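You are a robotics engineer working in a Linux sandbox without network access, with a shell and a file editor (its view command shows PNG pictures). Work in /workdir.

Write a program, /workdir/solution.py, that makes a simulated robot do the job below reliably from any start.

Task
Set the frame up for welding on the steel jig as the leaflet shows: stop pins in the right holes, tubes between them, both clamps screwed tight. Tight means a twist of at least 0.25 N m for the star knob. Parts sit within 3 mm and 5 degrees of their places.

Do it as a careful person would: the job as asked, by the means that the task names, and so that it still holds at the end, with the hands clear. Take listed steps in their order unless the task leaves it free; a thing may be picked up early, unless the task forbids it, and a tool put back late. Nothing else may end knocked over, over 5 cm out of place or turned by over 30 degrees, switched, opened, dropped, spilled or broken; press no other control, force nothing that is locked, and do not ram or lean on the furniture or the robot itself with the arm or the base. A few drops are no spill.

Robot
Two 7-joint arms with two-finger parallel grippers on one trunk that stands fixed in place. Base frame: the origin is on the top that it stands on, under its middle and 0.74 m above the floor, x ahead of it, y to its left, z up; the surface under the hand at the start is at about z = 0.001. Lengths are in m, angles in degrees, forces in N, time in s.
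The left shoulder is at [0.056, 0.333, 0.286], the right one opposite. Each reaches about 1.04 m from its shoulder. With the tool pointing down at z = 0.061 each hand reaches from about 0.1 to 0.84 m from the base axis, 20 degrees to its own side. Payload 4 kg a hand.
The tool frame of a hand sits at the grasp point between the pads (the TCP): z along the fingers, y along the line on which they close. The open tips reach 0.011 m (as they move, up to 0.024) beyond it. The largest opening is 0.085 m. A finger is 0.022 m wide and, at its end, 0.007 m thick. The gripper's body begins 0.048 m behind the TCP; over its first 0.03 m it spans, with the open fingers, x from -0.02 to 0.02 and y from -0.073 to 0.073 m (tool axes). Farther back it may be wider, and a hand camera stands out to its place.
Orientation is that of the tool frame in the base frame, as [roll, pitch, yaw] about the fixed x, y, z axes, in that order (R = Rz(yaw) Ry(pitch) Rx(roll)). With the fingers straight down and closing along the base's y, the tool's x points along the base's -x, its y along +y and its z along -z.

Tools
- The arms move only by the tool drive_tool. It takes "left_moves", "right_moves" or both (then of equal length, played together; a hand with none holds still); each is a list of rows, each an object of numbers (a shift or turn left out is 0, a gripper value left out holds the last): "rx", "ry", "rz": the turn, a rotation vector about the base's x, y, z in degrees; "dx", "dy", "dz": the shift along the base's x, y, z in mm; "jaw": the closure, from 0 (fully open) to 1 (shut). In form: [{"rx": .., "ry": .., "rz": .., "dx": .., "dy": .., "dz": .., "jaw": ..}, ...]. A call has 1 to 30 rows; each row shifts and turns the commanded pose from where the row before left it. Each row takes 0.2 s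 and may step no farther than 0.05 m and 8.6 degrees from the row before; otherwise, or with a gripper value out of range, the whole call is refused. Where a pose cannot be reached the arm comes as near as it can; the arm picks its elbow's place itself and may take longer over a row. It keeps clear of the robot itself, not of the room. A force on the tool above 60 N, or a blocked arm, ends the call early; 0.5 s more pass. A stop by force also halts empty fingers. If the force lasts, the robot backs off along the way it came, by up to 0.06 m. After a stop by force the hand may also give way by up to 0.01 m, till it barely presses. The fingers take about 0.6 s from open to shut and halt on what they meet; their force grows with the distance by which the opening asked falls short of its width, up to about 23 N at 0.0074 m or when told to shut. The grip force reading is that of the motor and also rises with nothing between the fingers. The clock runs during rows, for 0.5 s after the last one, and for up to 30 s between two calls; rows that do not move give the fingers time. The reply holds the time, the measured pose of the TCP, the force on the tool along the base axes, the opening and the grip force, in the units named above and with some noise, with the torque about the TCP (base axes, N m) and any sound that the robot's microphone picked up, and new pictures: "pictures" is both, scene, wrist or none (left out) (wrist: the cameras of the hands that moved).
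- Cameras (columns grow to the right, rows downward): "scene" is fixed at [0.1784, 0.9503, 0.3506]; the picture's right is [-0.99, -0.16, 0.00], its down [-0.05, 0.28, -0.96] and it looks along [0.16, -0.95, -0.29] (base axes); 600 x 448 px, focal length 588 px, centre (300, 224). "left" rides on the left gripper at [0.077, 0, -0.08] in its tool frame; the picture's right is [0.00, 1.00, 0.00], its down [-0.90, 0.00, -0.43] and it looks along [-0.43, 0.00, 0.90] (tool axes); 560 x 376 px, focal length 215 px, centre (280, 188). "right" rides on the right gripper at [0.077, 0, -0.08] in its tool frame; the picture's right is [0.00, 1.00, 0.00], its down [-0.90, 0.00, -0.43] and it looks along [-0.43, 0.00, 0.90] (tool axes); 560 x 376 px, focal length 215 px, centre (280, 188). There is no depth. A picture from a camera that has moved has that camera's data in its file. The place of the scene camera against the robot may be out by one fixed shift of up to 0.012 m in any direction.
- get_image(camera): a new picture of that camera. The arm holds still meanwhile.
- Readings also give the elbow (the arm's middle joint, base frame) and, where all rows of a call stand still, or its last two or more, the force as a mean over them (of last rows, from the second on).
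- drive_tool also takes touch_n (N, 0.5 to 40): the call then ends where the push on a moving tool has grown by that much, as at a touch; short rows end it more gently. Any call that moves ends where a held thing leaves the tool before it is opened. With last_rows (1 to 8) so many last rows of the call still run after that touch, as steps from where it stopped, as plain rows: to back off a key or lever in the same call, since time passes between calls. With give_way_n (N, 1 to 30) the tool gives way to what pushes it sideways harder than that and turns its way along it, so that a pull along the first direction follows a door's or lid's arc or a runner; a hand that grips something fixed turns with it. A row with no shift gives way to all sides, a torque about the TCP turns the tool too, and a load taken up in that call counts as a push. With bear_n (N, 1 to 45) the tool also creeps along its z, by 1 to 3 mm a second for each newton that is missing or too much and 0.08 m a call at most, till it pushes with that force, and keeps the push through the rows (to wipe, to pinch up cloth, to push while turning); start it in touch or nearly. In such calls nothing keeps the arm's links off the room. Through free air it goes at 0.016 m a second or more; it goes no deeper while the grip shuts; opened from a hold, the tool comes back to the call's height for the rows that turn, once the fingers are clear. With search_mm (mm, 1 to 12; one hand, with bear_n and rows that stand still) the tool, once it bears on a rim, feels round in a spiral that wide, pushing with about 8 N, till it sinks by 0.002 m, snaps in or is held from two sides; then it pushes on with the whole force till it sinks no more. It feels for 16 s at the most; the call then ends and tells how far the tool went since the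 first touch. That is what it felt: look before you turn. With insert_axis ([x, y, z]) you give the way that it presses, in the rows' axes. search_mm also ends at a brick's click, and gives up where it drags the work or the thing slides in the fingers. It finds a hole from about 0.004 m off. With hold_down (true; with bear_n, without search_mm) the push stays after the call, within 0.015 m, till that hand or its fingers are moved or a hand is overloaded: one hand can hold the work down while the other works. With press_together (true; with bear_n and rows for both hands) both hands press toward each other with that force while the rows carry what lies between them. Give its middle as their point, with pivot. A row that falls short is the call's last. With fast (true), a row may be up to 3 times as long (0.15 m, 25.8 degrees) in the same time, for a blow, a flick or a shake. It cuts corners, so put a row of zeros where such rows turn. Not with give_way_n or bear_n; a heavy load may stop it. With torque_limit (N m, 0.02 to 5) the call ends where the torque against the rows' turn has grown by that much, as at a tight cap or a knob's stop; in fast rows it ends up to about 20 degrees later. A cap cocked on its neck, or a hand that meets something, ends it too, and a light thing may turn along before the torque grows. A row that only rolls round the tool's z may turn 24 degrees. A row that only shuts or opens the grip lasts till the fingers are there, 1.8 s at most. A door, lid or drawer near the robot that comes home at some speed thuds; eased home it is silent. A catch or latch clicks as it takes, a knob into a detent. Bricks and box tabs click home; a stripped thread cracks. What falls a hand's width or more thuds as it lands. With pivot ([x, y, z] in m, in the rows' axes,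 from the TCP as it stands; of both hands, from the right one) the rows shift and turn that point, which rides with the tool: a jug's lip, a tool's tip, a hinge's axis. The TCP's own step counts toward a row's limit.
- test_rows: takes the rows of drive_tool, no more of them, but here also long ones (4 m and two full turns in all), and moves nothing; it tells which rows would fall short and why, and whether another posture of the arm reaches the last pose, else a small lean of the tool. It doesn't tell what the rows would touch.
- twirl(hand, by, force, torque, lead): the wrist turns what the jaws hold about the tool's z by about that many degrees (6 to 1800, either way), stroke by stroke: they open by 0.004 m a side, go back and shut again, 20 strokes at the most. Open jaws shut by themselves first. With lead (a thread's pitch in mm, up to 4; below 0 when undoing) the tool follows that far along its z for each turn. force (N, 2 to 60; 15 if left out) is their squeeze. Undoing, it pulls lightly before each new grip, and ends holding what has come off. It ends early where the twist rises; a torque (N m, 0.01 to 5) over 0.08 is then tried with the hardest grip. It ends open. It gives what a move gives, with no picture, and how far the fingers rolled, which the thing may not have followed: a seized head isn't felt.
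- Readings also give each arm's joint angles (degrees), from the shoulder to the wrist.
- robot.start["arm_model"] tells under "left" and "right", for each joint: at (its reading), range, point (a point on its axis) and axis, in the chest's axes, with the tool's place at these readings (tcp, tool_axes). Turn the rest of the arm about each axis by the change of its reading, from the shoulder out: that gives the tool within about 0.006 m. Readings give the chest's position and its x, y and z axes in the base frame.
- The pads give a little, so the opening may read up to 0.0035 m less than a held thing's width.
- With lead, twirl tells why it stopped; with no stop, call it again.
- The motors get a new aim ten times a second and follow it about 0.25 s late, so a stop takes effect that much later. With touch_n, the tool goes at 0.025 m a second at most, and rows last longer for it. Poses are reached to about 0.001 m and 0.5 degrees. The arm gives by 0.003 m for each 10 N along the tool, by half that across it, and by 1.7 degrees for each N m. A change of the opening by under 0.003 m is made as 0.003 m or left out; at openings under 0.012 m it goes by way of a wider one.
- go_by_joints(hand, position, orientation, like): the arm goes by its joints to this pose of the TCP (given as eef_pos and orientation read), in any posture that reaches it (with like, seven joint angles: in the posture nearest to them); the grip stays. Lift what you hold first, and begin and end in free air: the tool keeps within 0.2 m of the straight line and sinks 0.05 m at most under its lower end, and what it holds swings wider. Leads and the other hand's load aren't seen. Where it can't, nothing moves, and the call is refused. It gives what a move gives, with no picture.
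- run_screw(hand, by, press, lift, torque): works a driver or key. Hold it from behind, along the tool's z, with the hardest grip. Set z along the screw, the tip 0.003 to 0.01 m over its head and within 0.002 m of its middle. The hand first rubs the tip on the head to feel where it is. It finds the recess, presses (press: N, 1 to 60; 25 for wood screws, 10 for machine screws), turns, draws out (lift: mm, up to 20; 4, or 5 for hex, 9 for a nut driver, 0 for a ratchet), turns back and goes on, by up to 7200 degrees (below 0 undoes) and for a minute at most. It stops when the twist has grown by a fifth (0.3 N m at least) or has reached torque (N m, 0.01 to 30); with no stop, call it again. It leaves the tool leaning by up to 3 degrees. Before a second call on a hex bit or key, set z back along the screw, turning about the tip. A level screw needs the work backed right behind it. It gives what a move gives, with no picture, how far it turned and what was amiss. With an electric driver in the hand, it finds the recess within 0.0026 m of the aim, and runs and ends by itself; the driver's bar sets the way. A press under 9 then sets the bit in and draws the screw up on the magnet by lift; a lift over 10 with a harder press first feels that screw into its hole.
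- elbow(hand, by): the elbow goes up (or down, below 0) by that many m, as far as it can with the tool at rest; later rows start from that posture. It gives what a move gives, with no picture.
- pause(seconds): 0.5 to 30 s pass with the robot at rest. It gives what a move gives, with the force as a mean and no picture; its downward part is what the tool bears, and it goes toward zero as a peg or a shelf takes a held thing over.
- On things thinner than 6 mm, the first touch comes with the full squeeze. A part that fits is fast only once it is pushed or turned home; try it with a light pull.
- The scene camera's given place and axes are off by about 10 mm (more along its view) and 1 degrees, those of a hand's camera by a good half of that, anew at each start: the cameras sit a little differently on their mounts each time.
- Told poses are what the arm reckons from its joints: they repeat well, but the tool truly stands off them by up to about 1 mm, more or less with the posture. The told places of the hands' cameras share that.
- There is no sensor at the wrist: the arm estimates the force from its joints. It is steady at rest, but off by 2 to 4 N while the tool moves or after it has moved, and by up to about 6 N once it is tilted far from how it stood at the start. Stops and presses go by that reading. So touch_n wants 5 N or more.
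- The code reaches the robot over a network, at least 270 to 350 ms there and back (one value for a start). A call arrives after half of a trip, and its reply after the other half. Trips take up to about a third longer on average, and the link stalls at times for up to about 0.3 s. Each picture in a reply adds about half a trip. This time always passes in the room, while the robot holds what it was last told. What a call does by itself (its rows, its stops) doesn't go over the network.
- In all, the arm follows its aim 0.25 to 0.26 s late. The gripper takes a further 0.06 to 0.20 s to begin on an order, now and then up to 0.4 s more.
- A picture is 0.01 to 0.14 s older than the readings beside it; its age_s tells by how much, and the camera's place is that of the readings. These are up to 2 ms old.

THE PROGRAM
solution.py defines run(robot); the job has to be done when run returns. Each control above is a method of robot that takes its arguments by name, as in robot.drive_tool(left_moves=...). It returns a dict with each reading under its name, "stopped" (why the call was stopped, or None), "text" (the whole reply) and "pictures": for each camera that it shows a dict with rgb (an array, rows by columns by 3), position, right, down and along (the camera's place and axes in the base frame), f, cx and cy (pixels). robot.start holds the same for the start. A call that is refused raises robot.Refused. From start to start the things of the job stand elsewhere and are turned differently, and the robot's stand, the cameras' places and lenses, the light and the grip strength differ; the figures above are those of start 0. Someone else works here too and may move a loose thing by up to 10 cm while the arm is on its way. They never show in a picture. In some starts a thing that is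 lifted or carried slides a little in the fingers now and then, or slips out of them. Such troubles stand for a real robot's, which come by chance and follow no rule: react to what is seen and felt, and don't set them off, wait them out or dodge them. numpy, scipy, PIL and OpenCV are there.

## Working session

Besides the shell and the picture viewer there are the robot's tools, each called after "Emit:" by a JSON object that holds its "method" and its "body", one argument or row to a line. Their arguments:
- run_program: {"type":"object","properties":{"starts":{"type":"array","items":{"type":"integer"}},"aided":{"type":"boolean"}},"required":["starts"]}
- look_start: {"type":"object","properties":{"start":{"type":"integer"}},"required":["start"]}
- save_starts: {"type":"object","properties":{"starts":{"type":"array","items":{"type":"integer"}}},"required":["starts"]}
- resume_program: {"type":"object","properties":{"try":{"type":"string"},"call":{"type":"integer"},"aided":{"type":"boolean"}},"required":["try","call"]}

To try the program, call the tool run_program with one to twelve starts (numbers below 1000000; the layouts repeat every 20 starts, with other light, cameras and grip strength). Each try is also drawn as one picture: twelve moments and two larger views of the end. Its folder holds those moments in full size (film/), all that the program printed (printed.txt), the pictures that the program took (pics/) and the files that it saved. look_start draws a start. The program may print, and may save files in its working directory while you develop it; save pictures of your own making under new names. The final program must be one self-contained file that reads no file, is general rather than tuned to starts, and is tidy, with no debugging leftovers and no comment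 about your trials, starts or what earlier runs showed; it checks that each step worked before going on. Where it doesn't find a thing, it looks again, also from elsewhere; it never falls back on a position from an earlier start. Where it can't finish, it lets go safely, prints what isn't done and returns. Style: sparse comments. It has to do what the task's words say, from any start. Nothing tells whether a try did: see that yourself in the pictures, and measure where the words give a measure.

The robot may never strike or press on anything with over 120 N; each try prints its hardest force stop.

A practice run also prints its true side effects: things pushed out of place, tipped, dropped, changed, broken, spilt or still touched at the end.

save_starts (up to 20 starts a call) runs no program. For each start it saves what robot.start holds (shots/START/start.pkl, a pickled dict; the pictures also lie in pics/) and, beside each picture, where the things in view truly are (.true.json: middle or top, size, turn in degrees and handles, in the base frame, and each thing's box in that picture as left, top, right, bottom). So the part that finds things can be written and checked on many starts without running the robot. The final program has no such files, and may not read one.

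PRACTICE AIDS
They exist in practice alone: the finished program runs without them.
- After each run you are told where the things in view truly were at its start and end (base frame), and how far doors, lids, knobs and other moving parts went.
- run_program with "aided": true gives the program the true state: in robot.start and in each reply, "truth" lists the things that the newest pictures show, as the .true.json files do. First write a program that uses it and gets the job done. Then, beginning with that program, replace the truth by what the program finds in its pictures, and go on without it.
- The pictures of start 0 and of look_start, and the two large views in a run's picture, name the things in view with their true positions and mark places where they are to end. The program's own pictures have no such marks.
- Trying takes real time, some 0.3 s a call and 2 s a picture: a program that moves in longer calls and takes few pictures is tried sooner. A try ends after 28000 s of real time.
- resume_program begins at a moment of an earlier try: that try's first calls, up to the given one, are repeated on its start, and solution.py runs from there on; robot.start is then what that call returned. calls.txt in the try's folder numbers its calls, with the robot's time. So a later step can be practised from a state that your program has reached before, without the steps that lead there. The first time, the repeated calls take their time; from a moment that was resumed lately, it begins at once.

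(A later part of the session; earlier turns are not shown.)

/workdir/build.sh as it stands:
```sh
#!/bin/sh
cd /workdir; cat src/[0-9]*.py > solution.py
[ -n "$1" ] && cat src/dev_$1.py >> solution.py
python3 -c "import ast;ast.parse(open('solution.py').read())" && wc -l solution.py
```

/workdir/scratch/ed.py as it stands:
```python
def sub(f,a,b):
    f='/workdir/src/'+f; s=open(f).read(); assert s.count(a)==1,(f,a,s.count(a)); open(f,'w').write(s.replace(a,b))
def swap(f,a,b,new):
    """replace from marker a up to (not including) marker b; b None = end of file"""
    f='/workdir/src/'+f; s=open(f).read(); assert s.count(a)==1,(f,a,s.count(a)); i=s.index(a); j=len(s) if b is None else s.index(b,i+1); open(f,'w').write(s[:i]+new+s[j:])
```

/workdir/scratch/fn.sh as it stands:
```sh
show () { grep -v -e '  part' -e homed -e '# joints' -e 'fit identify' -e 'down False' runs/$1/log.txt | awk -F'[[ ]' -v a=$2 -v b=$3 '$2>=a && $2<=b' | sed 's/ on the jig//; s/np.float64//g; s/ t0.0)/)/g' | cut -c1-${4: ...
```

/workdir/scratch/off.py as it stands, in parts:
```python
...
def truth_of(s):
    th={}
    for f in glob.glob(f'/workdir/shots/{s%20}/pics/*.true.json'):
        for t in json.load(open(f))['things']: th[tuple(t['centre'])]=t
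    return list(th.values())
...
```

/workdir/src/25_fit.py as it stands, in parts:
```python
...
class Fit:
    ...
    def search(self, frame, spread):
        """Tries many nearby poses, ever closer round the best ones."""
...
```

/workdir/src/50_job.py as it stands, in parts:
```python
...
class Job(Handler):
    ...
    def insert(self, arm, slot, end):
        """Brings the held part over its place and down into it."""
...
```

```bash
cd /workdir && diff <(sed -n '/def strain/,/def roll/p' old/src_v4/30_arm.py) <(sed -n '/def strain/,/def roll/p' src/30_arm.py); grep -h -e 'test_rows' -e 'did not get' -e 'no travel' -e REFUSED runs/01[1-4]_start*/log.txt | sed 's/^\[[^]]*\]//' | cut -c1-230 | sed 's/[0-9.]\+/N/g' | sort | uniq -c | sort -rn | head -20; python3 - <<'EOF'
import re,glob
for f in sorted(glob.glob('/workdir/runs/01[1-4]_start*/log.txt')):
    for l in open(f):
        m=re.search(r'view (\w+) (left|right) (\[.*?\]) \[\s*(-?\d+)\s+(-?\d+)\s+(-?\d+)',l)
        if m and int(m[4])+int(m[6])*0.4>80: print(f[14:26],l.strip())
EOF
```

```text
4c4,6
<         if not 0.25 < stretch < 0.728 or lift < 0 or max(abs(bend), abs(swing)) > 112 or max(abs(roll), abs(azimuth)) > 165:
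---
>         apart_by = np.linalg.norm((apply(T, (0, 0, -self.HAND)) - self.link.other(self).shoulder)[:2])
>         if (not 0.25 < stretch < 0.728 or lift < 0 or apart_by < 0.18 or not -86 < self.side * azimuth < 165
>                 or max(abs(bend), abs(swing)) > 112 or abs(roll) > 165):
7c9
<                 + max(abs(roll) - 115, 0) / 20 + max(abs(swing) - 45, 0) / 40)
---
>                 + max(abs(roll) - 115, 0) / 20 + max(abs(swing) - 45, 0) / 40 + max(0.26 - apart_by, 0) * 15)
    220    no travel right (N N N yN tN) [N, N, N, N, N, N, -N]
    132    no travel right (N N N y-N tN) [N, N, N, N, N, N, -N]
     20    no travel right (N N N yN tN) [-N, N, N, N, -N, N, N]
     16    no travel right (N N N y-N tN) [N, N, N, N, -N, N, -N]
     12    no travel right (N N N y-N tN) [-N, N, N, N, -N, N, N]
     12    # REFUSED go_by_joints it found no way there; nothing moved
      8    no travel right (N N N yN tN) [N, N, N, N, -N, N, -N]
      4    no travel right (N N N yN tN) [N, N, N, N, -N, N, N]
      4    no travel left (-N -N N yN tN) [N, N, -N, N, N, N, N]
      4    no travel left (-N -N N y-N tN) [N, N, N, N, -N, N, -N]
      3    no travel right (-N -N N yN tN) [-N, N, N, N, N, N, -N]
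      3    # test_rows ['left hand would fall short: row N (row N: the arm would meet the other arm; short by N m and N degrees; no clear posture reaches the last pose from here; it does with the tool turned by [N, -N, N] d
      2    no travel right (N N N yN tN) [N, N, -N, N, N, N, -N]
      2    no travel left (N N N yN tN) [N, N, -N, N, N, N, N]
      2    no travel left (N -N N y-N tN) [N, N, -N, N, N, N, -N]
      2    # test_rows ['left hand would fall short: row N (row N: the arm would meet the other arm; short by N m and N degrees; another posture of the arm reaches the last pose)']
      1  TROUBLE in travel : the left arm did not get there: stopped in row N (left hand): the arm was blocked (arm near the other arm); the commanded pose is now the measured one
      1  TROUBLE in shift : the left arm did not get there: 
      1    no travel right (N N N yN tN) [N, N, -N, N, -N, N, N]
      1    no travel right (N N N y-N tN) [N, N, -N, N, N, N, N]
011_start0/l [409 857s]   view set_down left [ 0.511 -0.182  0.155] [ 76  55  26  94  -8 -15 -99]
011_start0/l [434 929s]   view set_down right [0.123 0.19  0.147] [ 98  50 -12 104  64  70 -64]
011_start0/l [442 945s]   view seek right [0.217 0.125 0.297] [ 86  20   0 109  25  43 -74]
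011_start0/l [487 1115s]   view set_down right [0.086 0.19  0.147] [ 95  52 -23 100  65  79 -68]
011_start0/l [496 1131s]   view seek right [0.18  0.124 0.297] [ 92  19   0 109  26  45 -79]
011_start0/l [503 1169s]   view pick right [0.16  0.189 0.255] [ 91  27  19  97 -10  57  22]
011_start0/l [514 1187s]   view pick right [0.16  0.194 0.233] [86 36 11 84 -3 76 15]
011_start0/l [517 1192s]   view seek right [0.153 0.135 0.297] [ 79  12   6 119 -13  30  26]
011_start0/l [520 1206s]   view seek right [0.035 0.214 0.294] [83 30 -4 83  2 67 62]
011_start0/l [529 1235s]   view pick right [0.124 0.244 0.257] [92 33 13 87 -8 61 12]
011_start0/l [586 1411s]   view seek right [0.037 0.223 0.3  ] [84 31 -2 80  1 69 64]
011_start0/l [595 1436s]   view pick right [0.118 0.243 0.256] [94 33 15 87 -8 62 11]
011_start0/l [611 1485s]   view pick right [0.113 0.242 0.256] [92 32  9 88 -3 60  7]
011_start0/l [627 1530s]   view pick right [0.117 0.242 0.256] [88 32  5 88 -1 60  6]
011_start0/l [640 1559s]   view seek right [0.27  0.255 0.294] [ 84  40  17  67 -11  75 -38]
011_start1/l [88 200s]   view survey left [ 0.006 -0.18   0.36 ] [ 87  14   1 104 -16  46  43]
011_start3/l [377 696s]   view pick left [ 0.32  -0.318  0.187] [ 79  63  18  39 -16  80 -71]
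011_start4/l [110 258s]   view survey right [0.023 0.241 0.36 ] [93 28 -2 74  1 78 -5]
011_start4/l [337 693s]   view set_down left [0.141 0.081 0.122] [ 97  47 -25 140  55  65 -96]
011_start4/l [360 763s]   view seek right [0.26  0.271 0.296] [ 83  40  20  67 -13  75  -4]
011_start4/l [374 795s]   view set_down right [0.12  0.221 0.144] [101  52  -6  96  60  69 -57]
011_start4/l [382 809s]   view seek right [0.164 0.133 0.297] [ 93  20   0 107  25  46 -79]
011_start4/l [395 864s]   view set_down right [0.121 0.223 0.144] [100  52  -7  95  61  70 -57]
011_start4/l [403 877s]   view seek right [0.167 0.134 0.297] [ 92  20  -1 107  25  46 -79]
011_start4/l [473 1087s]   view seek right [0.151 0.216 0.298] [83 30 12 83 -6 67 49]
011_start4/l [476 1104s]   view pick right [0.2   0.279 0.257] [ 85  40  17  74 -12  68  22]
011_start4/l [493 1137s]   view seek right [0.196 0.24  0.296] [80 32  9 79 -5 69 19]
011_start4/l [496 1150s]   view pick right [0.2   0.217 0.245] [79 33  9 88 -5 59 20]
011_start4/l [612 1355s]   view pick left [0.153 0.102 0.188] [  84   14    1  135    0   31 -111]
011_start4/l [646 1611s]   view pick right [0.153 0.178 0.196] [ 90  39   4  87  -3  54 -92]
011_start5/l [386 733s]   view pick left [ 0.093 -0.236  0.204] [81 38  0 92  0 51 32]
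014_start10/ [26 52s]   view calibrate left [0.261 0.032 0.28 ] [  82   18   19  108   -7   56 -107]
014_start10/ [447 972s]   view seek left [ 0.077 -0.197  0.346] [ 96  32   0  70   0  77 -96]
014_start10/ [466 1054s]   view seek left [-0.15  -0.313  0.231] [ 97  47  -3  74 -18  49  62]
014_start10/ [497 1175s]   view seek right [0.03  0.163 0.36 ] [85 22  0 83  0 75 64]
014_start10/ [606 1716s]   view tighten right [ 0.308 -0.26   0.266] [  89   20   80  123  -24   56 -108]
014_start11/ [81 181s]   view survey left [ 0.006 -0.231  0.36 ] [ 86  20  -1  95 -14  49  40]
014_start12/ [21 44s]   view calibrate left [ 0.369 -0.27   0.229] [ 76  52  20  55 -16  75 -51]
014_start12/ [460 1043s]   view tighten right [ 0.213 -0.175  0.26 ] [ 107   37  101  126  -39   68 -142]
014_start12/ [464 1059s]   view pick right [-0.049  0.156  0.164] [99 38 -3 91 22 47 97]
014_start12/ [497 1294s]   view tighten right [ 0.279 -0.319  0.258] [106  19 106 133 -22  55 -78]
014_start13/ [506 1338s]   view tighten right [ 0.322 -0.097  0.261] [  75   29   50  101  -25   62 -155]
014_start14/ [394 708s]   view pick left [ 0.181 -0.157  0.197] [ 93  40  14  89 -12  53 -94]
014_start15/ [483 1188s]   view tighten right [ 0.33  -0.197  0.264] [  70   22   54  112  -21   56 -141]
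014_start16/ [26 46s]   view calibrate left [0.27  0.042 0.279] [  80   17   19  108   -7   56 -107]
014_start16/ [473 1177s]   view tighten right [ 0.371 -0.26   0.256] [ 70  11  51 123 -11  51 -68]
014_start6/l [35 74s]   view calibrate left [ 0.109 -0.051  0.231] [ 83  17  13 120  -6  44  66]
014_start6/l [62 148s]   view survey left [ 0.276 -0.212  0.36 ] [ 82  41  17  52 -11  88 -99]
014_start6/l [65 155s]   view survey left [ 0.162 -0.104  0.36 ] [ 86  13   2  96   0  70 -53]
014_start6/l [73 182s]   view survey right [0.081 0.204 0.36 ] [ 85  14  -2 102   0  44   2]
014_start6/l [89 230s]   view survey left [-0.094 -0.282  0.36 ] [97 28 -2 82 -7 52 25]
014_start6/l [401 764s]   view pick left [ 0.006 -0.233  0.191] [90 38 -2 92  2 51 23]
014_start6/l [430 826s]   view pick left [-0.079 -0.234  0.169] [102  50  -3  69  12  48 147]
014_start6/l [438 839s]   view set_down left [-0.078 -0.234  0.145] [101  51  -6  70  16  46 144]
014_start6/l [461 902s]   view seek left [-0.061 -0.309  0.297] [102  33  -1  86   7  42 -18]
014_start6/l [465 911s]   view seek left [-0.196 -0.273  0.258] [100  61 -29  33  25  89  95]
014_start6/l [519 1016s]   view inspect right [ 0.299 -0.044  0.258] [ 91  14  22 127  23  36 -88]
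014_start8/l [361 626s]   view pick left [ 0.062 -0.223  0.193] [89 35 -1 97  1 48  1]
014_start9/l [74 170s]   view survey right [0.156 0.161 0.36 ] [ 87  12   1 105  11  46 -32]
014_start9/l [470 1028s]   view tighten right [ 0.314 -0.255  0.265] [  72   25   78  119  -30   58 -152]
014_start9/l [473 1037s]   view pick right [0.199 0.083 0.193] [ 90  27  15 112 -10  42 -50]
```

```bash
cd /workdir && . scratch/fn.sh; show 014_start6 392 470 250 | grep -v -e sightings -e 'fit ' -e 'in hand' | head -50; echo; grep -B2 -A2 -e test_rows -e 'did not get' runs/014_start1[0-6]/log.txt runs/014_start[789]/log.txt | cut -c1-260 | head -30
```

```text
[393 739s] INSPECT [('cross', '(-0.3 -0.7 0.0 y-179.6)'), ('short', '(0.1 -0.7 25.0 y-179.6 t180.0)'), ('short', '(0.2 -0.9 -0.0 y-0.1)')]
[393 739s] == clamp bar at x = 0 mm, y = 50 mm try 1 cpu 52
[393 739s] plan clamp bar (44.6 -170.0 -0.0 y63.6) ('left', 'pick', '(44.6 -170.0 26.3 y-116.4 t180.0)', 'drop', '(281.0 54.5 86.3 y0.1 t180.0)', 'gap', (0.04), 'cost', (2.7), 'G', array([-0.   ,  0.   ,  0.026]))
[401 764s]   view pick left [ 0.006 -0.233  0.191] [90 38 -2 92  2 51 23]
[406 770s] pick True gap 0.0281 [-0.5, 0.5, -1.3]
[415 787s]   down True [-0.2 -0.5  0.3] [0.6, 0.4, -2.2]
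[419 791s] INSPECT [('clamp', '(-0.2 -0.7 0.0 y179.8)')]
[419 791s] == clamp bar at x = 0 mm, y = -50 mm try 1 cpu 54
[419 791s] plan clamp bar (-60.7 -351.0 0.0 y102.3) ('left', 'pick', '(-66.0 -326.7 25.6 y-77.7 t165.0)', 'drop', '(256.2 -45.5 85.6 y0.1 t165.0)', 'gap', (0.04), 'cost', (6.3), 'G', array([0.025, 0.   , 0.026]))
[420 791s]   # test_rows ['left hand would fall short: row 15 (row 15: the arm would meet the other arm; short by 0.033 m and 0.0 degrees; no clear posture reaches the last pose from here; it does with the tool turned by [3.0, -14.0, 4.0] degrees abo
[422 798s]   # test_rows ['left hand would fall short: row 15 (row 15: the arm would meet the other arm; short by 0.038 m and 0.0 degrees; no clear posture reaches the last pose from here; it does with the tool turned by [3.0, -14.0, 4.0] degrees abo
[422 798s]   no travel left (-66.0 -326.7 110.6 y-77.7 t165.0) [51.8, 15.9, 1.0, 114.7, -0.3, 49.4, -50.5]
[423 798s]   # test_rows ['left hand would fall short: row 15 (row 15: the arm would meet the other arm; short by 0.038 m and 0.0 degrees; no clear posture reaches the last pose from here; it does with the tool turned by [3.0, -14.0, 4.0] degrees abo
[423 798s]   no travel left (-66.0 -326.7 110.6 y-77.7 t165.0) [51.8, 15.9, 1.0, 114.7, -0.3, 49.4, -50.5]
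[424 798s]   # test_rows ['left hand would fall short: row 15 (row 15: the arm would meet the other arm; short by 0.068 m and 0.0 degrees; another posture of the arm reaches the last pose)']
[424 798s]   no travel left (-66.0 -326.7 80.6 y-77.7 t165.0) [51.8, 15.9, 1.0, 114.7, -0.3, 49.4, -50.5]
[425 798s]   # test_rows ['left hand would fall short: row 15 (row 15: the arm would meet the other arm; short by 0.068 m and 0.0 degrees; another posture of the arm reaches the last pose)']
[425 798s]   no travel left (-66.0 -326.7 80.6 y-77.7 t165.0) [51.8, 15.9, 1.0, 114.7, -0.3, 49.4, -50.5]
[425 798s]   SHUN pick left (-66.0 -326.7 25.6 y-77.7 t165.0)
[425 798s] pick False gap 0.0357 [1.1, 0.6, -1.1]
[425 798s] plan clamp bar (-60.7 -351.0 0.0 y102.3) ('left', 'pick', '(-66.0 -326.7 25.6 y102.3 t165.0)', 'drop', '(256.2 -45.5 85.6 y-179.9 t165.0)', 'gap', (0.04), 'cost', (9.5), 'G', array([-0.025,  0.   ,  0.026]))
[430 826s]   view pick left [-0.079 -0.234  0.169] [102  50  -3  69  12  48 147]
[435 833s] pick True gap 0.0281 [-0.9, 0.8, 5.0]
[435 833s]   no travel left (256.0 -45.4 129.9 y179.8 t165.2) [101.2, 56.3, -5.1, 72.2, 17.2, 39.1, 142.1]
[435 833s]   SHUN insert left (256.0 -45.4 86.9 y179.8 t165.2)
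[435 833s] TROUBLE in insert : no way to the place of the clamp bar at x = 0 mm, y = -50 mm
[438 839s]   view set_down left [-0.078 -0.234  0.145] [101  51  -6  70  16  46 144]
[440 843s]   down True [-347.6 -380.7  -59.1] [-1.0, 0.6, -0.9]
[445 848s]   # drive_tool ['stopped in row 3 (left hand): the arm was blocked (arm near the other arm); the commanded pose is now the measured one']
[445 848s] TROUBLE in travel : the left arm did not get there: stopped in row 3 (left hand): the arm was blocked (arm near the other arm); the commanded pose is now the measured one
[446 848s]   # test_rows ['left hand would fall short: row 1, 2, 3 (row 1: the arm would meet the other arm; short by 0.141 m and 0.0 degrees; another posture of the arm reaches the last pose)']
[448 852s]   # test_rows ['left hand would fall short: row 1, 2, 3, 4 (row 1: the arm would meet the other arm; short by 0.154 m and 0.0 degrees; another posture of the arm reaches the last pose)']
[448 852s]   no travel left (302.9 75.6 158.2 y-120.0 t160.0) [102.6, 44.6, -2.9, 63.3, 10.5, 58.2, 149.1]
[448 852s]   no travel left (252.7 692.1 290.0 y62.0 t180.0) [102.6, 44.6, -2.9, 63.3, 10.5, 58.2, 149.1]
[453 876s]   view inspect right [0.293 0.072 0.258] [ 59  20  -2 107   1  53  -1]
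[453 876s] INSPECT [('clamp', '(-0.5 -0.5 0.0 y179.8)')]
[453 876s] == clamp bar at x = 0 mm, y = -50 mm try 2 cpu 80
[461 902s]   view seek left [-0.061 -0.309  0.297] [102  33  -1  86   7  42 -18]
[464 910s]   # REFUSED go_by_joints it found no way there; nothing moved
[465 911s]   view seek left [-0.196 -0.273  0.258] [100  61 -29  33  25  89  95]
[465 911s] SEEK clamp bar [-0.061 -0.351  0.008] ('(-60.9 -350.5 0.0 y102.1)', 'err[ 0.1 -0.5 -0.5] yaw-78.0 tilt0')
[465 911s] == clamp bar at x = 0 mm, y = -50 mm try 3 cpu 87
[465 911s] plan clamp bar (-60.9 -350.5 0.0 y102.1) ('left', 'pick', '(-66.1 -326.2 25.6 y102.1 t165.0)', 'drop', '(306.0 -45.5 85.6 y0.1 t165.0)', 'gap', (0.04), 'cost', (9.8), 'G', array([-0.025,  0.   ,  0.026]))
[466 911s]   # REFUSED go_by_joints it found no way there; nothing moved
[466 911s]   no travel left (-66.1 -326.2 110.6 y102.1 t165.0) [99.9, 61.4, -28.6, 32.8, 24.7, 89.2, 95.0]
[467 911s]   # REFUSED go_by_joints it found no way there; nothing moved
[467 911s]   no travel left (-66.1 -326.2 110.6 y102.1 t165.0) [99.9, 61.4, -28.6, 32.8, 24.7, 89.2, 95.0]
[468 911s]   # REFUSED go_by_joints it found no way there; nothing moved
[468 911s]   no travel left (-66.1 -326.2 80.6 y102.1 t165.0) [99.9, 61.4, -28.6, 32.8, 24.7, 89.2, 95.0]
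[469 911s]   # REFUSED go_by_joints it found no way there; nothing moved
```

```bash
cd /workdir && python3 - <<'EOF'
import sys; sys.path.insert(0,'scratch')
from ed import *
sub('30_arm.py','not -86 < self.side * azimuth','not -94 < self.side * azimuth')
sub('30_arm.py','''                + max(abs(roll) - 115, 0) / 20 + max(abs(swing) - 45, 0) / 40 + max(0.26 - apart_by, 0) * 15)''',
'''                + max(abs(roll) - 115, 0) / 20 + max(abs(swing) - 45, 0) / 40 + max(0.26 - apart_by, 0) * 15
                + max(-self.side * azimuth - 80, 0) / 12)''')
EOF
python3 scratch/plan_off.py 6 8 12; ./build.sh log; . scratch/fn.sh; show 014_start6 469 520 230 | grep -e plan -e '==' -e 'view pick' -e DETOUR | head; python3 - <<'EOF'
import sys; sys.path.insert(0,'/workdir/scratch')
from off import *
for s in range(20):
    n={k:0 for k in K}
    for t in truth_of(s):
        if t['name'] in K: n[t['name']]+=1
    print(s,list(n.values()),end='; ')
EOF
```

```text
6 l l15/15 l r15/15 l r15/15 l l15/15 r r15/15 r l rc2 l15/15 r45/45c1 l - 9
8 l l l r l l15/15 l l l r r r r l15/15 r15/15 l - 6
12 r r15/15 r l15/15 l r r r r NONE:long tube[ 0.227 -0.445]->r15/15[ 0.447 -0.445] r rc2 r r rc2 l - 10
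1913 solution.py
[469 911s] plan clamp bar (-60.9 -350.5 0.0 y102.1) ('right', 'pick', '(-57.5 -366.3 23.6 y-77.9 t135.0)', 'drop', '(297.2 -45.5 83.6 y0.1 t135.0)', 'gap', (0.04), 'cost', (11.1), 'G', array([-0.016,  0.   ,  0.024]))
[474 943s]   view pick right [-0.037 -0.468  0.11 ] [-115   33  -11  141   30   53   -3]
[493 976s] == star knob at x = 0 mm, y = 50 mm try 1 cpu 98
[493 976s] plan star knob (87.4 79.6 0.0 y54.8) ('right', 'pick', '(89.3 82.3 31.9 y54.8 t165.0)', 'drop', '(282.6 57.4 116.6 y60.1 t165.0)', 'gap', (0.0525), 'cost', (3.1), 'G', array([-0.003,  0.   ,  0.032]))
[497 986s]   view pick right [0.143 0.154 0.171] [ 80  36  -1  96  -7  62 -22]
0 [8, 2, 2, 1, 2, 1]; 1 [8, 2, 2, 1, 2, 1]; 2 [8, 2, 2, 1, 2, 1]; 3 [8, 2, 2, 1, 2, 1]; 4 [8, 2, 2, 1, 2, 0]; 5 [8, 2, 2, 1, 2, 1]; 6 [8, 2, 2, 1, 2, 1]; 7 [8, 2, 2, 1, 2, 1]; 8 [8, 2, 2, 1, 2, 1]; 9 [8, 2, 2, 1, 2, 1]; 10 [8, 2, 2, 1, 2, 1]; 11 [8, 2, 2, 1, 2, 1]; 12 [8, 2, 2, 1, 2, 1]; 13 [8, 2, 2, 1, 2, 1]; 14 [8, 2, 2, 1, 2, 1]; 15 [8, 2, 2, 1, 2, 1]; 16 [8, 2, 2, 1, 2, 1]; 17 [8, 2, 2, 1, 2, 1]; 18 [8, 2, 2, 1, 2, 1]; 19 [8, 2, 2, 1, 2, 0]; 
```

Emit:
{"method": "run_program", "body": {
  "starts": [18,19,20,21,22,23,24,25,26,28,34,37],
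  "aided": true
}}

```text
start 18: the program ran to its end; ended at 1283 s after 502 calls; force stops 0; side effects: none; picture: runs/020_start18/film.png
truly, at the start (base frame, m): stop pin middle [0.288, 0.464, 0.035], turned -90.0 degrees; stop pin middle [0.35, 0.464, 0.035], turned -90.0 degrees; stop pin middle [0.412, 0.464, 0.035], turned -90.0 degrees; stop pin middle [0.474, 0.464, 0.035], turned -90.0 degrees; stop pin middle [0.288, 0.406, 0.035], turned -90.0 degrees; stop pin middle [0.35, 0.406, 0.035], turned -90.0 degrees; stop pin middle [0.412, 0.406, 0.035], turned -90.0 degrees; stop pin middle [0.474, 0.406, 0.035], turned -90.0 degrees; long tube middle [0.38, 0.344, 0.013], turned 178.0 degrees; short tube middle [0.477, -0.193, 0.013], turned 1.0 degrees; long tube middle [0.389, -0.133, 0.013], turned -1.0 degrees; short tube middle [0.458, -0.264, 0.013], turned 3.0 degrees; cross tube middle [0.476, -0.34, 0.013], turned 72.0 degrees; clamp bar middle [0.19, -0.231, 0.008], turned -165.0 degrees; clamp bar middle [0.306, -0.258, 0.008], turned -90.0 degrees; star knob middle [0.187, 0.162, 0.014], turned -24.0 degrees
truly, at the end (base frame, m): stop pin middle [0.281, 0.205, 0.044], turned -153.0 degrees; stop pin middle [0.331, 0.255, 0.044], turned -125.0 degrees; stop pin middle [0.431, 0.255, 0.044], turned -118.0 degrees; stop pin middle [0.482, 0.206, 0.044], turned -124.0 degrees; stop pin middle [0.281, 0.005, 0.044], turned -167.0 degrees; stop pin middle [0.331, -0.045, 0.044], turned -158.0 degrees; stop pin middle [0.431, -0.045, 0.044], turned -145.0 degrees; stop pin middle [0.481, 0.005, 0.044], turned -135.0 degrees; long tube middle [0.307, 0.104, 0.048], turned -90.0 degrees; short tube middle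 [0.382, 0.229, 0.048], turned -180.0 degrees; long tube middle [0.456, 0.105, 0.048], turned 90.0 degrees; short tube middle [0.382, -0.019, 0.048], turned 0.0 degrees; cross tube middle [0.382, 0.104, 0.048], turned 91.0 degrees; clamp bar middle [0.381, 0.055, 0.067], turned -180.0 degrees; clamp bar middle [0.381, 0.156, 0.067], turned 0.0 degrees; star knob middle [0.381, 0.155, 0.088], turned -97.0 degrees
clock 1282.7 calls 502 None

start 19: the program ran to its end; ended at 1268 s after 538 calls; force stops 0; side effects: none; picture: runs/020_start19/film.png
truly, at the start (base frame, m): stop pin middle [0.288, 0.364, 0.035], turned -90.0 degrees; stop pin middle [0.35, 0.364, 0.035], turned -90.0 degrees; stop pin middle [0.412, 0.364, 0.035], turned -90.0 degrees; stop pin middle [0.474, 0.364, 0.035], turned -90.0 degrees; stop pin middle [0.288, 0.306, 0.035], turned -90.0 degrees; stop pin middle [0.35, 0.306, 0.035], turned -90.0 degrees; stop pin middle [0.412, 0.306, 0.035], turned -90.0 degrees; stop pin middle [0.474, 0.306, 0.035], turned -90.0 degrees; long tube middle [0.356, 0.238, 0.013], turned 176.0 degrees; short tube middle [0.41, -0.294, 0.013], turned 5.0 degrees; long tube middle [0.375, -0.223, 0.013], turned -8.0 degrees; short tube middle [0.423, -0.357, 0.013], turned 1.0 degrees; cross tube middle [0.438, -0.422, 0.013], turned -97.0 degrees; clamp bar middle [0.181, -0.144, 0.008], turned 99.0 degrees; clamp bar middle [0.208, -0.377, 0.008], turned -104.0 degrees; frame leaflet middle [0.651, 0.004, 0.133], turned -90.0 degrees
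truly, at the end (base frame, m): stop pin middle [0.281, 0.105, 0.044], turned -151.0 degrees; stop pin middle [0.331, 0.155, 0.044], turned -130.0 degrees; stop pin middle [0.481, 0.105, 0.044], turned -125.0 degrees; stop pin middle [0.281, -0.095, 0.044], turned -107.0 degrees; stop pin middle [0.331, -0.145, 0.044], turned -150.0 degrees; stop pin middle [0.431, -0.145, 0.044], turned -145.0 degrees; stop pin middle [0.482, -0.096, 0.044], turned -125.0 degrees; long tube middle [0.306, 0.005, 0.048], turned -90.0 degrees; short tube middle [0.381, 0.129, 0.048], turned 180.0 degrees; long tube middle [0.457, 0.006, 0.048], turned 90.0 degrees; short tube middle [0.381, -0.118, 0.048], turned 0.0 degrees; cross tube middle [0.38, 0.005, 0.049], turned -91.0 degrees; clamp bar middle [0.381, 0.054, 0.067], turned 180.0 degrees; clamp bar middle [0.381, -0.045, 0.067], turned 0.0 degrees; star knob middle [0.381, 0.055, 0.088], turned -92.0 degrees; star knob middle [0.381, -0.045, 0.088], turned 31.0 degrees
clock 1268.2 calls 538 None

start 20: the program ran to its end; ended at 1623 s after 616 calls; force stops 0; side effects: none; picture: runs/020_start20/film.png
truly, at the start (base frame, m): stop pin middle [0.288, 0.364, 0.035], turned -90.0 degrees; stop pin middle [0.35, 0.364, 0.035], turned -90.0 degrees; stop pin middle [0.412, 0.364, 0.035], turned -90.0 degrees; stop pin middle [0.474, 0.364, 0.035], turned -90.0 degrees; stop pin middle [0.288, 0.306, 0.035], turned -90.0 degrees; stop pin middle [0.35, 0.306, 0.035], turned -90.0 degrees; stop pin middle [0.412, 0.306, 0.035], turned -90.0 degrees; stop pin middle [0.474, 0.306, 0.035], turned -90.0 degrees; long tube middle [0.296, 0.225, 0.013], turned -173.0 degrees; short tube middle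 [0.409, -0.3, 0.013], turned 1.0 degrees; long tube middle [0.438, -0.215, 0.013], turned 13.0 degrees; short tube middle [0.427, -0.349, 0.013], turned 3.0 degrees; cross tube middle [0.442, -0.425, 0.013], turned -62.0 degrees; clamp bar middle [0.187, -0.166, 0.008], turned 108.0 degrees; clamp bar middle [0.21, -0.37, 0.008], turned -120.0 degrees; star knob middle [0.518, 0.448, 0.014], turned 143.0 degrees
truly, at the end (base frame, m): stop pin middle [0.281, 0.105, 0.044], turned -150.0 degrees; stop pin middle [0.331, 0.155, 0.044], turned -119.0 degrees; stop pin middle [0.431, 0.155, 0.044], turned -116.0 degrees; stop pin middle [0.482, 0.105, 0.044], turned -122.0 degrees; stop pin middle [0.281, -0.095, 0.044], turned -107.0 degrees; stop pin middle [0.331, -0.145, 0.044], turned -143.0 degrees; stop pin middle [0.431, -0.145, 0.044], turned -164.0 degrees; stop pin middle [0.481, -0.095, 0.044], turned -130.0 degrees; long tube middle [0.306, 0.005, 0.048], turned -90.0 degrees; short tube middle [0.381, 0.129, 0.048], turned 180.0 degrees; long tube middle [0.455, 0.005, 0.048], turned 90.0 degrees; short tube middle [0.38, -0.119, 0.048], turned 0.0 degrees; cross tube middle [0.38, 0.004, 0.049], turned -90.0 degrees; clamp bar middle [0.381, 0.054, 0.067], turned -180.0 degrees; clamp bar middle [0.381, -0.046, 0.067], turned 0.0 degrees; star knob middle [0.381, -0.045, 0.088], turned 39.0 degrees
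clock 1622.8 calls 616 ['68:the stop pin slipped out', '280:the long tube slipped out', '333:the long tube slipped out', '414:the short tube is not where it was', '484:the clamp bar is not where it was']

start 21: the program ran to its end; ended at 1226 s after 476 calls; force stops 0; side effects: none; picture: runs/020_start21/film.png
truly, at the start (base frame, m): stop pin middle [0.288, 0.464, 0.035], turned -90.0 degrees; stop pin middle [0.35, 0.464, 0.035], turned -90.0 degrees; stop pin middle [0.412, 0.464, 0.035], turned -90.0 degrees; stop pin middle [0.474, 0.464, 0.035], turned -90.0 degrees; stop pin middle [0.288, 0.406, 0.035], turned -90.0 degrees; stop pin middle [0.35, 0.406, 0.035], turned -90.0 degrees; stop pin middle [0.412, 0.406, 0.035], turned -90.0 degrees; stop pin middle [0.474, 0.406, 0.035], turned -90.0 degrees; long tube middle [0.395, 0.331, 0.013], turned 180.0 degrees; short tube middle [0.471, -0.197, 0.013], turned -1.0 degrees; long tube middle [0.389, -0.125, 0.013], turned 1.0 degrees; short tube middle [0.446, -0.253, 0.013], turned -3.0 degrees; cross tube middle [0.495, -0.312, 0.013], turned 79.0 degrees; clamp bar middle [0.142, -0.143, 0.008], turned 8.0 degrees; clamp bar middle [0.247, -0.314, 0.008], turned 30.0 degrees; star knob middle [0.49, 0.565, 0.014], turned -48.0 degrees
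truly, at the end (base frame, m): stop pin middle [0.281, 0.205, 0.044], turned -146.0 degrees; stop pin middle [0.331, 0.255, 0.044], turned -125.0 degrees; stop pin middle [0.431, 0.255, 0.044], turned -127.0 degrees; stop pin middle [0.481, 0.205, 0.044], turned -134.0 degrees; stop pin middle [0.281, 0.005, 0.044], turned -170.0 degrees; stop pin middle [0.331, -0.045, 0.044], turned -158.0 degrees; stop pin middle [0.431, -0.045, 0.044], turned -146.0 degrees; stop pin middle [0.481, 0.005, 0.044], turned -140.0 degrees; long tube middle [0.456, 0.105, 0.047], turned 90.0 degrees; short tube middle [0.382, 0.228, 0.048], turned -180.0 degrees; long tube middle [0.306, 0.105, 0.048], turned -90.0 degrees; short tube middle [0.381, -0.018, 0.048], turned 0.0 degrees; cross tube middle [0.381, 0.105, 0.048], turned 90.0 degrees; clamp bar middle [0.381, 0.155, 0.067], turned 0.0 degrees; clamp bar middle [0.381, 0.054, 0.067], turned 0.0 degrees; star knob middle [0.381, 0.055, 0.088], turned -163.0 degrees
clock 1225.4 calls 476 None

start 22: the program ran to its end; ended at 1366 s after 530 calls; force stops 0; side effects: none; picture: runs/020_start22/film.png
truly, at the start (base frame, m): stop pin middle [0.288, 0.264, 0.035], turned -90.0 degrees; stop pin middle [0.35, 0.264, 0.035], turned -90.0 degrees; stop pin middle [0.412, 0.264, 0.035], turned -90.0 degrees; stop pin middle [0.474, 0.264, 0.035], turned -90.0 degrees; stop pin middle [0.288, 0.206, 0.035], turned -90.0 degrees; stop pin middle [0.35, 0.206, 0.035], turned -90.0 degrees; stop pin middle [0.412, 0.206, 0.035], turned -90.0 degrees; stop pin middle [0.474, 0.206, 0.035], turned -90.0 degrees; long tube middle [0.385, 0.141, 0.013], turned -177.0 degrees; short tube middle [0.506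, -0.383, 0.013], turned 1.0 degrees; long tube middle [0.369, -0.316, 0.013], turned 0.0 degrees; short tube middle [0.434, -0.443, 0.013], turned 8.0 degrees; cross tube middle [0.534, -0.518, 0.013], turned -91.0 degrees; clamp bar middle [0.274, -0.469, 0.008], turned 74.0 degrees; clamp bar middle [0.204, -0.429, 0.008], turned 89.0 degrees; star knob middle [0.563, 0.233, 0.014], turned -41.0 degrees
truly, at the end (base frame, m): stop pin middle [0.281, 0.005, 0.044], turned -129.0 degrees; stop pin middle [0.331, 0.056, 0.044], turned -124.0 degrees; stop pin middle [0.431, 0.055, 0.044], turned -122.0 degrees; stop pin middle [0.481, 0.005, 0.044], turned -106.0 degrees; stop pin middle [0.281, -0.195, 0.044], turned -131.0 degrees; stop pin middle [0.331, -0.245, 0.044], turned -138.0 degrees; stop pin middle [0.432, -0.245, 0.044], turned -141.0 degrees; stop pin middle [0.481, -0.195, 0.044], turned -130.0 degrees; long tube middle [0.306, -0.094, 0.047], turned -90.0 degrees; short tube middle [0.381, 0.03, 0.048], turned 180.0 degrees; long tube middle [0.456, -0.095, 0.048], turned 90.0 degrees; short tube middle [0.381, -0.218, 0.048], turned 0.0 degrees; cross tube middle [0.381, -0.094, 0.048], turned -90.0 degrees; clamp bar middle [0.382, -0.145, 0.067], turned -180.0 degrees; clamp bar middle [0.382, -0.045, 0.067], turned -180.0 degrees; star knob middle [0.381, -0.145, 0.088], turned 75.0 degrees
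clock 1365.5 calls 530 ['234:the stop pin slipped out']

start 23: the program ran to its end; ended at 1269 s after 496 calls; force stops 0; side effects: none; picture: runs/020_start23/film.png
truly, at the start (base frame, m): stop pin middle [0.288, 0.364, 0.035], turned -90.0 degrees; stop pin middle [0.35, 0.364, 0.035], turned -90.0 degrees; stop pin middle [0.412, 0.364, 0.035], turned -90.0 degrees; stop pin middle [0.474, 0.364, 0.035], turned -90.0 degrees; stop pin middle [0.288, 0.306, 0.035], turned -90.0 degrees; stop pin middle [0.35, 0.306, 0.035], turned -90.0 degrees; stop pin middle [0.412, 0.306, 0.035], turned -90.0 degrees; stop pin middle [0.474, 0.306, 0.035], turned -90.0 degrees; long tube middle [0.403, 0.239, 0.013], turned 178.0 degrees; short tube middle [0.454, -0.288, 0.013], turned 4.0 degrees; long tube middle [0.376, -0.231, 0.013], turned -4.0 degrees; short tube middle [0.502, -0.35, 0.013], turned -4.0 degrees; cross tube middle [0.462, -0.444, 0.013], turned -104.0 degrees; clamp bar middle [0.115, -0.048, 0.008], turned -72.0 degrees; clamp bar middle [0.245, -0.326, 0.008], turned 3.0 degrees; star knob middle [0.64, 0.346, 0.014], turned -122.0 degrees
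truly, at the end (base frame, m): stop pin middle [0.281, 0.105, 0.044], turned -145.0 degrees; stop pin middle [0.331, 0.155, 0.044], turned -134.0 degrees; stop pin middle [0.431, 0.155, 0.044], turned -114.0 degrees; stop pin middle [0.481, 0.105, 0.044], turned -129.0 degrees; stop pin middle [0.281, -0.095, 0.044], turned -103.0 degrees; stop pin middle [0.331, -0.145, 0.044], turned -143.0 degrees; stop pin middle [0.431, -0.145, 0.044], turned -144.0 degrees; stop pin middle [0.481, -0.095, 0.044], turned -137.0 degrees; long tube middle [0.456, 0.005, 0.047], turned 90.0 degrees; short tube middle [0.382, 0.129, 0.048], turned -180.0 degrees; long tube middle [0.306, 0.005, 0.048], turned -90.0 degrees; short tube middle [0.381, -0.118, 0.048], turned 0.0 degrees; cross tube middle [0.38, 0.005, 0.048], turned -90.0 degrees; clamp bar middle [0.382, 0.055, 0.067], turned 0.0 degrees; clamp bar middle [0.382, -0.045, 0.067], turned 0.0 degrees; star knob middle [0.381, -0.045, 0.088], turned 136.0 degrees
clock 1268.5 calls 496 None

start 24: the program ran to its end; ended at 1304 s after 524 calls; force stops 0; side effects: none; picture: runs/020_start24/film.png
truly, at the start (base frame, m): stop pin middle [0.288, 0.364, 0.035], turned -90.0 degrees; stop pin middle [0.35, 0.364, 0.035], turned -90.0 degrees; stop pin middle [0.412, 0.364, 0.035], turned -90.0 degrees; stop pin middle [0.474, 0.364, 0.035], turned -90.0 degrees; stop pin middle [0.288, 0.306, 0.035], turned -90.0 degrees; stop pin middle [0.35, 0.306, 0.035], turned -90.0 degrees; stop pin middle [0.412, 0.306, 0.035], turned -90.0 degrees; stop pin middle [0.474, 0.306, 0.035], turned -90.0 degrees; long tube middle [0.373, 0.232, 0.013], turned -177.0 degrees; short tube middle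 [0.458, -0.294, 0.013], turned -3.0 degrees; long tube middle [0.412, -0.224, 0.013], turned 1.0 degrees; short tube middle [0.446, -0.35, 0.013], turned 1.0 degrees; cross tube middle [0.487, -0.419, 0.013], turned -67.0 degrees; clamp bar middle [0.228, -0.375, 0.008], turned -36.0 degrees; clamp bar middle [0.163, -0.108, 0.008], turned -73.0 degrees; star knob middle [0.09, 0.069, 0.014], turned 28.0 degrees
truly, at the end (base frame, m): stop pin middle [0.281, 0.105, 0.044], turned -153.0 degrees; stop pin middle [0.331, 0.155, 0.044], turned -125.0 degrees; stop pin middle [0.431, 0.155, 0.044], turned -123.0 degrees; stop pin middle [0.481, 0.105, 0.044], turned -123.0 degrees; stop pin middle [0.281, -0.095, 0.044], turned -107.0 degrees; stop pin middle [0.331, -0.145, 0.044], turned -151.0 degrees; stop pin middle [0.431, -0.145, 0.044], turned -141.0 degrees; stop pin middle [0.482, -0.095, 0.044], turned -125.0 degrees; long tube middle [0.306, 0.004, 0.048], turned -90.0 degrees; short tube middle [0.382, 0.128, 0.048], turned -180.0 degrees; long tube middle [0.456, 0.005, 0.047], turned 90.0 degrees; short tube middle [0.381, -0.119, 0.048], turned 0.0 degrees; cross tube middle [0.381, 0.004, 0.048], turned -89.0 degrees; clamp bar middle [0.382, -0.045, 0.067], turned 0.0 degrees; clamp bar middle [0.381, 0.055, 0.067], turned 0.0 degrees; star knob middle [0.381, 0.055, 0.088], turned -89.0 degrees
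clock 1303.6 calls 524 ['438:the star knob is not where it was']

start 25: the program ran to its end; ended at 1596 s after 543 calls; force stops 0; side effects: none; picture: runs/020_start25/film.png
truly, at the start (base frame, m): stop pin middle [0.288, 0.464, 0.035], turned -90.0 degrees; stop pin middle [0.35, 0.464, 0.035], turned -90.0 degrees; stop pin middle [0.412, 0.464, 0.035], turned -90.0 degrees; stop pin middle [0.474, 0.464, 0.035], turned -90.0 degrees; stop pin middle [0.288, 0.406, 0.035], turned -90.0 degrees; stop pin middle [0.35, 0.406, 0.035], turned -90.0 degrees; stop pin middle [0.412, 0.406, 0.035], turned -90.0 degrees; stop pin middle [0.474, 0.406, 0.035], turned -90.0 degrees; long tube middle [0.34, 0.324, 0.013], turned -178.0 degrees; short tube middle [0.355, -0.199, 0.013], turned -3.0 degrees; long tube middle [0.351, -0.133, 0.013], turned -3.0 degrees; short tube middle [0.415, -0.257, 0.013], turned -2.0 degrees; cross tube middle [0.451, -0.301, 0.013], turned -90.0 degrees; clamp bar middle [0.374, -0.359, 0.008], turned -4.0 degrees; clamp bar middle [0.132, -0.166, 0.008], turned 67.0 degrees; star knob middle [0.215, 0.234, 0.014], turned 23.0 degrees
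truly, at the end (base frame, m): stop pin middle [0.281, 0.205, 0.044], turned -154.0 degrees; stop pin middle [0.331, 0.255, 0.044], turned -126.0 degrees; stop pin middle [0.431, 0.255, 0.044], turned -124.0 degrees; stop pin middle [0.481, 0.205, 0.044], turned -128.0 degrees; stop pin middle [0.281, 0.005, 0.044], turned -162.0 degrees; stop pin middle [0.331, -0.045, 0.044], turned -159.0 degrees; stop pin middle [0.431, -0.046, 0.044], turned -146.0 degrees; stop pin middle [0.481, 0.005, 0.044], turned -139.0 degrees; long tube middle [0.456, 0.105, 0.048], turned 90.0 degrees; short tube middle [0.38, 0.229, 0.048], turned -180.0 degrees; long tube middle [0.306, 0.105, 0.048], turned -90.0 degrees; short tube middle [0.381, -0.019, 0.048], turned 0.0 degrees; cross tube middle [0.381, 0.105, 0.048], turned -90.0 degrees; clamp bar middle [0.381, 0.055, 0.067], turned 0.0 degrees; clamp bar middle [0.381, 0.155, 0.067], turned 0.0 degrees; star knob middle [0.381, 0.055, 0.088], turned -34.0 degrees
clock 1595.9 calls 543 None

start 26: the program ran to its end; ended at 1400 s after 571 calls; force stops 0; side effects: none; picture: runs/020_start26/film.png
truly, at the start (base frame, m): stop pin middle [0.188, 0.364, 0.035], turned -90.0 degrees; stop pin middle [0.25, 0.364, 0.035], turned -90.0 degrees; stop pin middle [0.312, 0.364, 0.035], turned -90.0 degrees; stop pin middle [0.374, 0.364, 0.035], turned -90.0 degrees; stop pin middle [0.188, 0.306, 0.035], turned -90.0 degrees; stop pin middle [0.25, 0.306, 0.035], turned -90.0 degrees; stop pin middle [0.312, 0.306, 0.035], turned -90.0 degrees; stop pin middle [0.374, 0.306, 0.035], turned -90.0 degrees; long tube middle [0.164, 0.235, 0.013], turned -180.0 degrees; short tube middle [0.329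, -0.284, 0.013], turned 3.0 degrees; long tube middle [0.307, -0.221, 0.013], turned 7.0 degrees; short tube middle [0.264, -0.352, 0.013], turned -6.0 degrees; cross tube middle [0.268, -0.427, 0.013], turned -80.0 degrees; clamp bar middle [-0.06, -0.35, 0.008], turned -78.0 degrees; star knob middle [0.087, 0.079, 0.014], turned -124.0 degrees; star knob middle [0.293, 0.438, 0.014], turned -99.0 degrees
truly, at the end (base frame, m): stop pin middle [0.181, 0.105, 0.044], turned -115.0 degrees; stop pin middle [0.231, 0.156, 0.044], turned -148.0 degrees; stop pin middle [0.331, 0.156, 0.044], turned -135.0 degrees; stop pin middle [0.381, 0.105, 0.044], turned -133.0 degrees; stop pin middle [0.181, -0.095, 0.044], turned -74.0 degrees; stop pin middle [0.231, -0.145, 0.044], turned -105.0 degrees; stop pin middle [0.331, -0.145, 0.044], turned -150.0 degrees; stop pin middle [0.381, -0.095, 0.044], turned -133.0 degrees; long tube middle [0.206, 0.004, 0.048], turned -90.0 degrees; short tube middle [0.28, 0.129, 0.048], turned 180.0 degrees; long tube middle [0.356, 0.004, 0.047], turned 90.0 degrees; short tube middle [0.28, -0.12, 0.048], turned 0.0 degrees; cross tube middle [0.281, 0.004, 0.048], turned -90.0 degrees; clamp bar middle [0.281, 0.055, 0.067], turned 0.0 degrees; clamp bar middle [0.281, -0.046, 0.067], turned 0.0 degrees; star knob middle [0.281, 0.055, 0.088], turned -155.0 degrees
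clock 1399.7 calls 571 None

start 28: the program ran to its end; ended at 1300 s after 496 calls; force stops 0; side effects: none; picture: runs/020_start28/film.png
truly, at the start (base frame, m): stop pin middle [0.288, 0.364, 0.035], turned -90.0 degrees; stop pin middle [0.35, 0.364, 0.035], turned -90.0 degrees; stop pin middle [0.412, 0.364, 0.035], turned -90.0 degrees; stop pin middle [0.474, 0.364, 0.035], turned -90.0 degrees; stop pin middle [0.288, 0.306, 0.035], turned -90.0 degrees; stop pin middle [0.35, 0.306, 0.035], turned -90.0 degrees; stop pin middle [0.412, 0.306, 0.035], turned -90.0 degrees; stop pin middle [0.474, 0.306, 0.035], turned -90.0 degrees; long tube middle [0.337, 0.231, 0.013], turned -179.0 degrees; short tube middle [0.46, -0.289, 0.013], turned -4.0 degrees; long tube middle [0.301, -0.208, 0.013], turned 168.0 degrees; short tube middle [0.448, -0.348, 0.013], turned 4.0 degrees; cross tube middle [0.445, -0.44, 0.013], turned -98.0 degrees; clamp bar middle [0.217, -0.458, 0.008], turned 1.0 degrees; clamp bar middle [0.062, -0.165, 0.008], turned -92.0 degrees; star knob middle [0.549, 0.321, 0.014], turned 79.0 degrees
truly, at the end (base frame, m): stop pin middle [0.281, 0.105, 0.044], turned -144.0 degrees; stop pin middle [0.331, 0.155, 0.044], turned -122.0 degrees; stop pin middle [0.431, 0.155, 0.044], turned -115.0 degrees; stop pin middle [0.481, 0.105, 0.044], turned -122.0 degrees; stop pin middle [0.281, -0.095, 0.044], turned -109.0 degrees; stop pin middle [0.331, -0.145, 0.044], turned -141.0 degrees; stop pin middle [0.431, -0.145, 0.044], turned -131.0 degrees; stop pin middle [0.481, -0.095, 0.044], turned -129.0 degrees; long tube middle [0.456, 0.005, 0.047], turned 90.0 degrees; short tube middle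 [0.382, 0.129, 0.048], turned -180.0 degrees; long tube middle [0.306, 0.005, 0.048], turned -90.0 degrees; short tube middle [0.381, -0.118, 0.048], turned 0.0 degrees; cross tube middle [0.381, 0.005, 0.048], turned -90.0 degrees; clamp bar middle [0.381, -0.044, 0.067], turned 0.0 degrees; clamp bar middle [0.381, 0.055, 0.067], turned 0.0 degrees; star knob middle [0.381, 0.055, 0.088], turned 15.0 degrees
clock 1300.2 calls 496 None

start 34: the program ran to its end; ended at 1257 s after 484 calls; force stops 0; side effects: none; picture: runs/020_start34/film.png
truly, at the start (base frame, m): stop pin middle [0.288, 0.464, 0.035], turned -90.0 degrees; stop pin middle [0.35, 0.464, 0.035], turned -90.0 degrees; stop pin middle [0.412, 0.464, 0.035], turned -90.0 degrees; stop pin middle [0.474, 0.464, 0.035], turned -90.0 degrees; stop pin middle [0.288, 0.406, 0.035], turned -90.0 degrees; stop pin middle [0.35, 0.406, 0.035], turned -90.0 degrees; stop pin middle [0.412, 0.406, 0.035], turned -90.0 degrees; stop pin middle [0.474, 0.406, 0.035], turned -90.0 degrees; long tube middle [0.351, 0.343, 0.013], turned 177.0 degrees; short tube middle [0.444, -0.189, 0.013], turned 4.0 degrees; long tube middle [0.394, -0.118, 0.013], turned -2.0 degrees; short tube middle [0.423, -0.258, 0.013], turned -2.0 degrees; cross tube middle [0.442, -0.352, 0.013], turned -95.0 degrees; clamp bar middle [0.106, -0.185, 0.008], turned 19.0 degrees; clamp bar middle [0.273, -0.264, 0.008], turned -68.0 degrees; star knob middle [0.616, 0.442, 0.014], turned 169.0 degrees
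truly, at the end (base frame, m): stop pin middle [0.281, 0.205, 0.044], turned -154.0 degrees; stop pin middle [0.331, 0.255, 0.044], turned -127.0 degrees; stop pin middle [0.431, 0.255, 0.044], turned -120.0 degrees; stop pin middle [0.481, 0.205, 0.044], turned -129.0 degrees; stop pin middle [0.281, 0.005, 0.044], turned -168.0 degrees; stop pin middle [0.331, -0.045, 0.044], turned -156.0 degrees; stop pin middle [0.431, -0.045, 0.044], turned -145.0 degrees; stop pin middle [0.481, 0.005, 0.044], turned -139.0 degrees; long tube middle [0.307, 0.104, 0.048], turned -90.0 degrees; short tube middle [0.381, 0.229, 0.048], turned 180.0 degrees; long tube middle [0.456, 0.105, 0.047], turned 90.0 degrees; short tube middle [0.381, -0.019, 0.048], turned 0.0 degrees; cross tube middle [0.381, 0.105, 0.048], turned -90.0 degrees; clamp bar middle [0.382, 0.056, 0.067], turned 0.0 degrees; clamp bar middle [0.381, 0.155, 0.067], turned 0.0 degrees; star knob middle [0.381, 0.155, 0.088], turned 79.0 degrees
clock 1256.7 calls 484 None

start 37: the program ran to its end; ended at 1301 s after 504 calls; force stops 0; side effects: none; picture: runs/020_start37/film.png
truly, at the start (base frame, m): stop pin middle [0.288, 0.314, 0.035], turned -90.0 degrees; stop pin middle [0.35, 0.314, 0.035], turned -90.0 degrees; stop pin middle [0.412, 0.314, 0.035], turned -90.0 degrees; stop pin middle [0.474, 0.314, 0.035], turned -90.0 degrees; stop pin middle [0.288, 0.256, 0.035], turned -90.0 degrees; stop pin middle [0.35, 0.256, 0.035], turned -90.0 degrees; stop pin middle [0.412, 0.256, 0.035], turned -90.0 degrees; stop pin middle [0.474, 0.256, 0.035], turned -90.0 degrees; long tube middle [0.416, 0.2, 0.013], turned 179.0 degrees; short tube middle [0.452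, -0.348, 0.013], turned -4.0 degrees; long tube middle [0.359, -0.28, 0.013], turned -5.0 degrees; short tube middle [0.425, -0.407, 0.013], turned -178.0 degrees; cross tube middle [0.451, -0.451, 0.013], turned -90.0 degrees; clamp bar middle [0.144, -0.13, 0.008], turned -133.0 degrees; clamp bar middle [0.53, -0.504, 0.008], turned 172.0 degrees; star knob middle [0.225, 0.4, 0.014], turned -164.0 degrees
truly, at the end (base frame, m): stop pin middle [0.28, 0.055, 0.044], turned -102.0 degrees; stop pin middle [0.331, 0.105, 0.044], turned -126.0 degrees; stop pin middle [0.431, 0.105, 0.044], turned -114.0 degrees; stop pin middle [0.481, 0.055, 0.044], turned -129.0 degrees; stop pin middle [0.281, -0.145, 0.044], turned -143.0 degrees; stop pin middle [0.331, -0.195, 0.044], turned -135.0 degrees; stop pin middle [0.431, -0.195, 0.044], turned -131.0 degrees; stop pin middle [0.481, -0.145, 0.044], turned -130.0 degrees; long tube middle [0.456, -0.044, 0.048], turned 90.0 degrees; short tube middle [0.381, 0.078, 0.048], turned 180.0 degrees; long tube middle [0.306, -0.045, 0.047], turned -90.0 degrees; short tube middle [0.382, -0.168, 0.048], turned 0.0 degrees; cross tube middle [0.381, -0.045, 0.049], turned 91.0 degrees; clamp bar middle [0.382, 0.005, 0.067], turned 180.0 degrees; clamp bar middle [0.382, -0.094, 0.067], turned 180.0 degrees; star knob middle [0.381, -0.095, 0.088], turned 78.0 degrees
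clock 1300.9 calls 504 None
```

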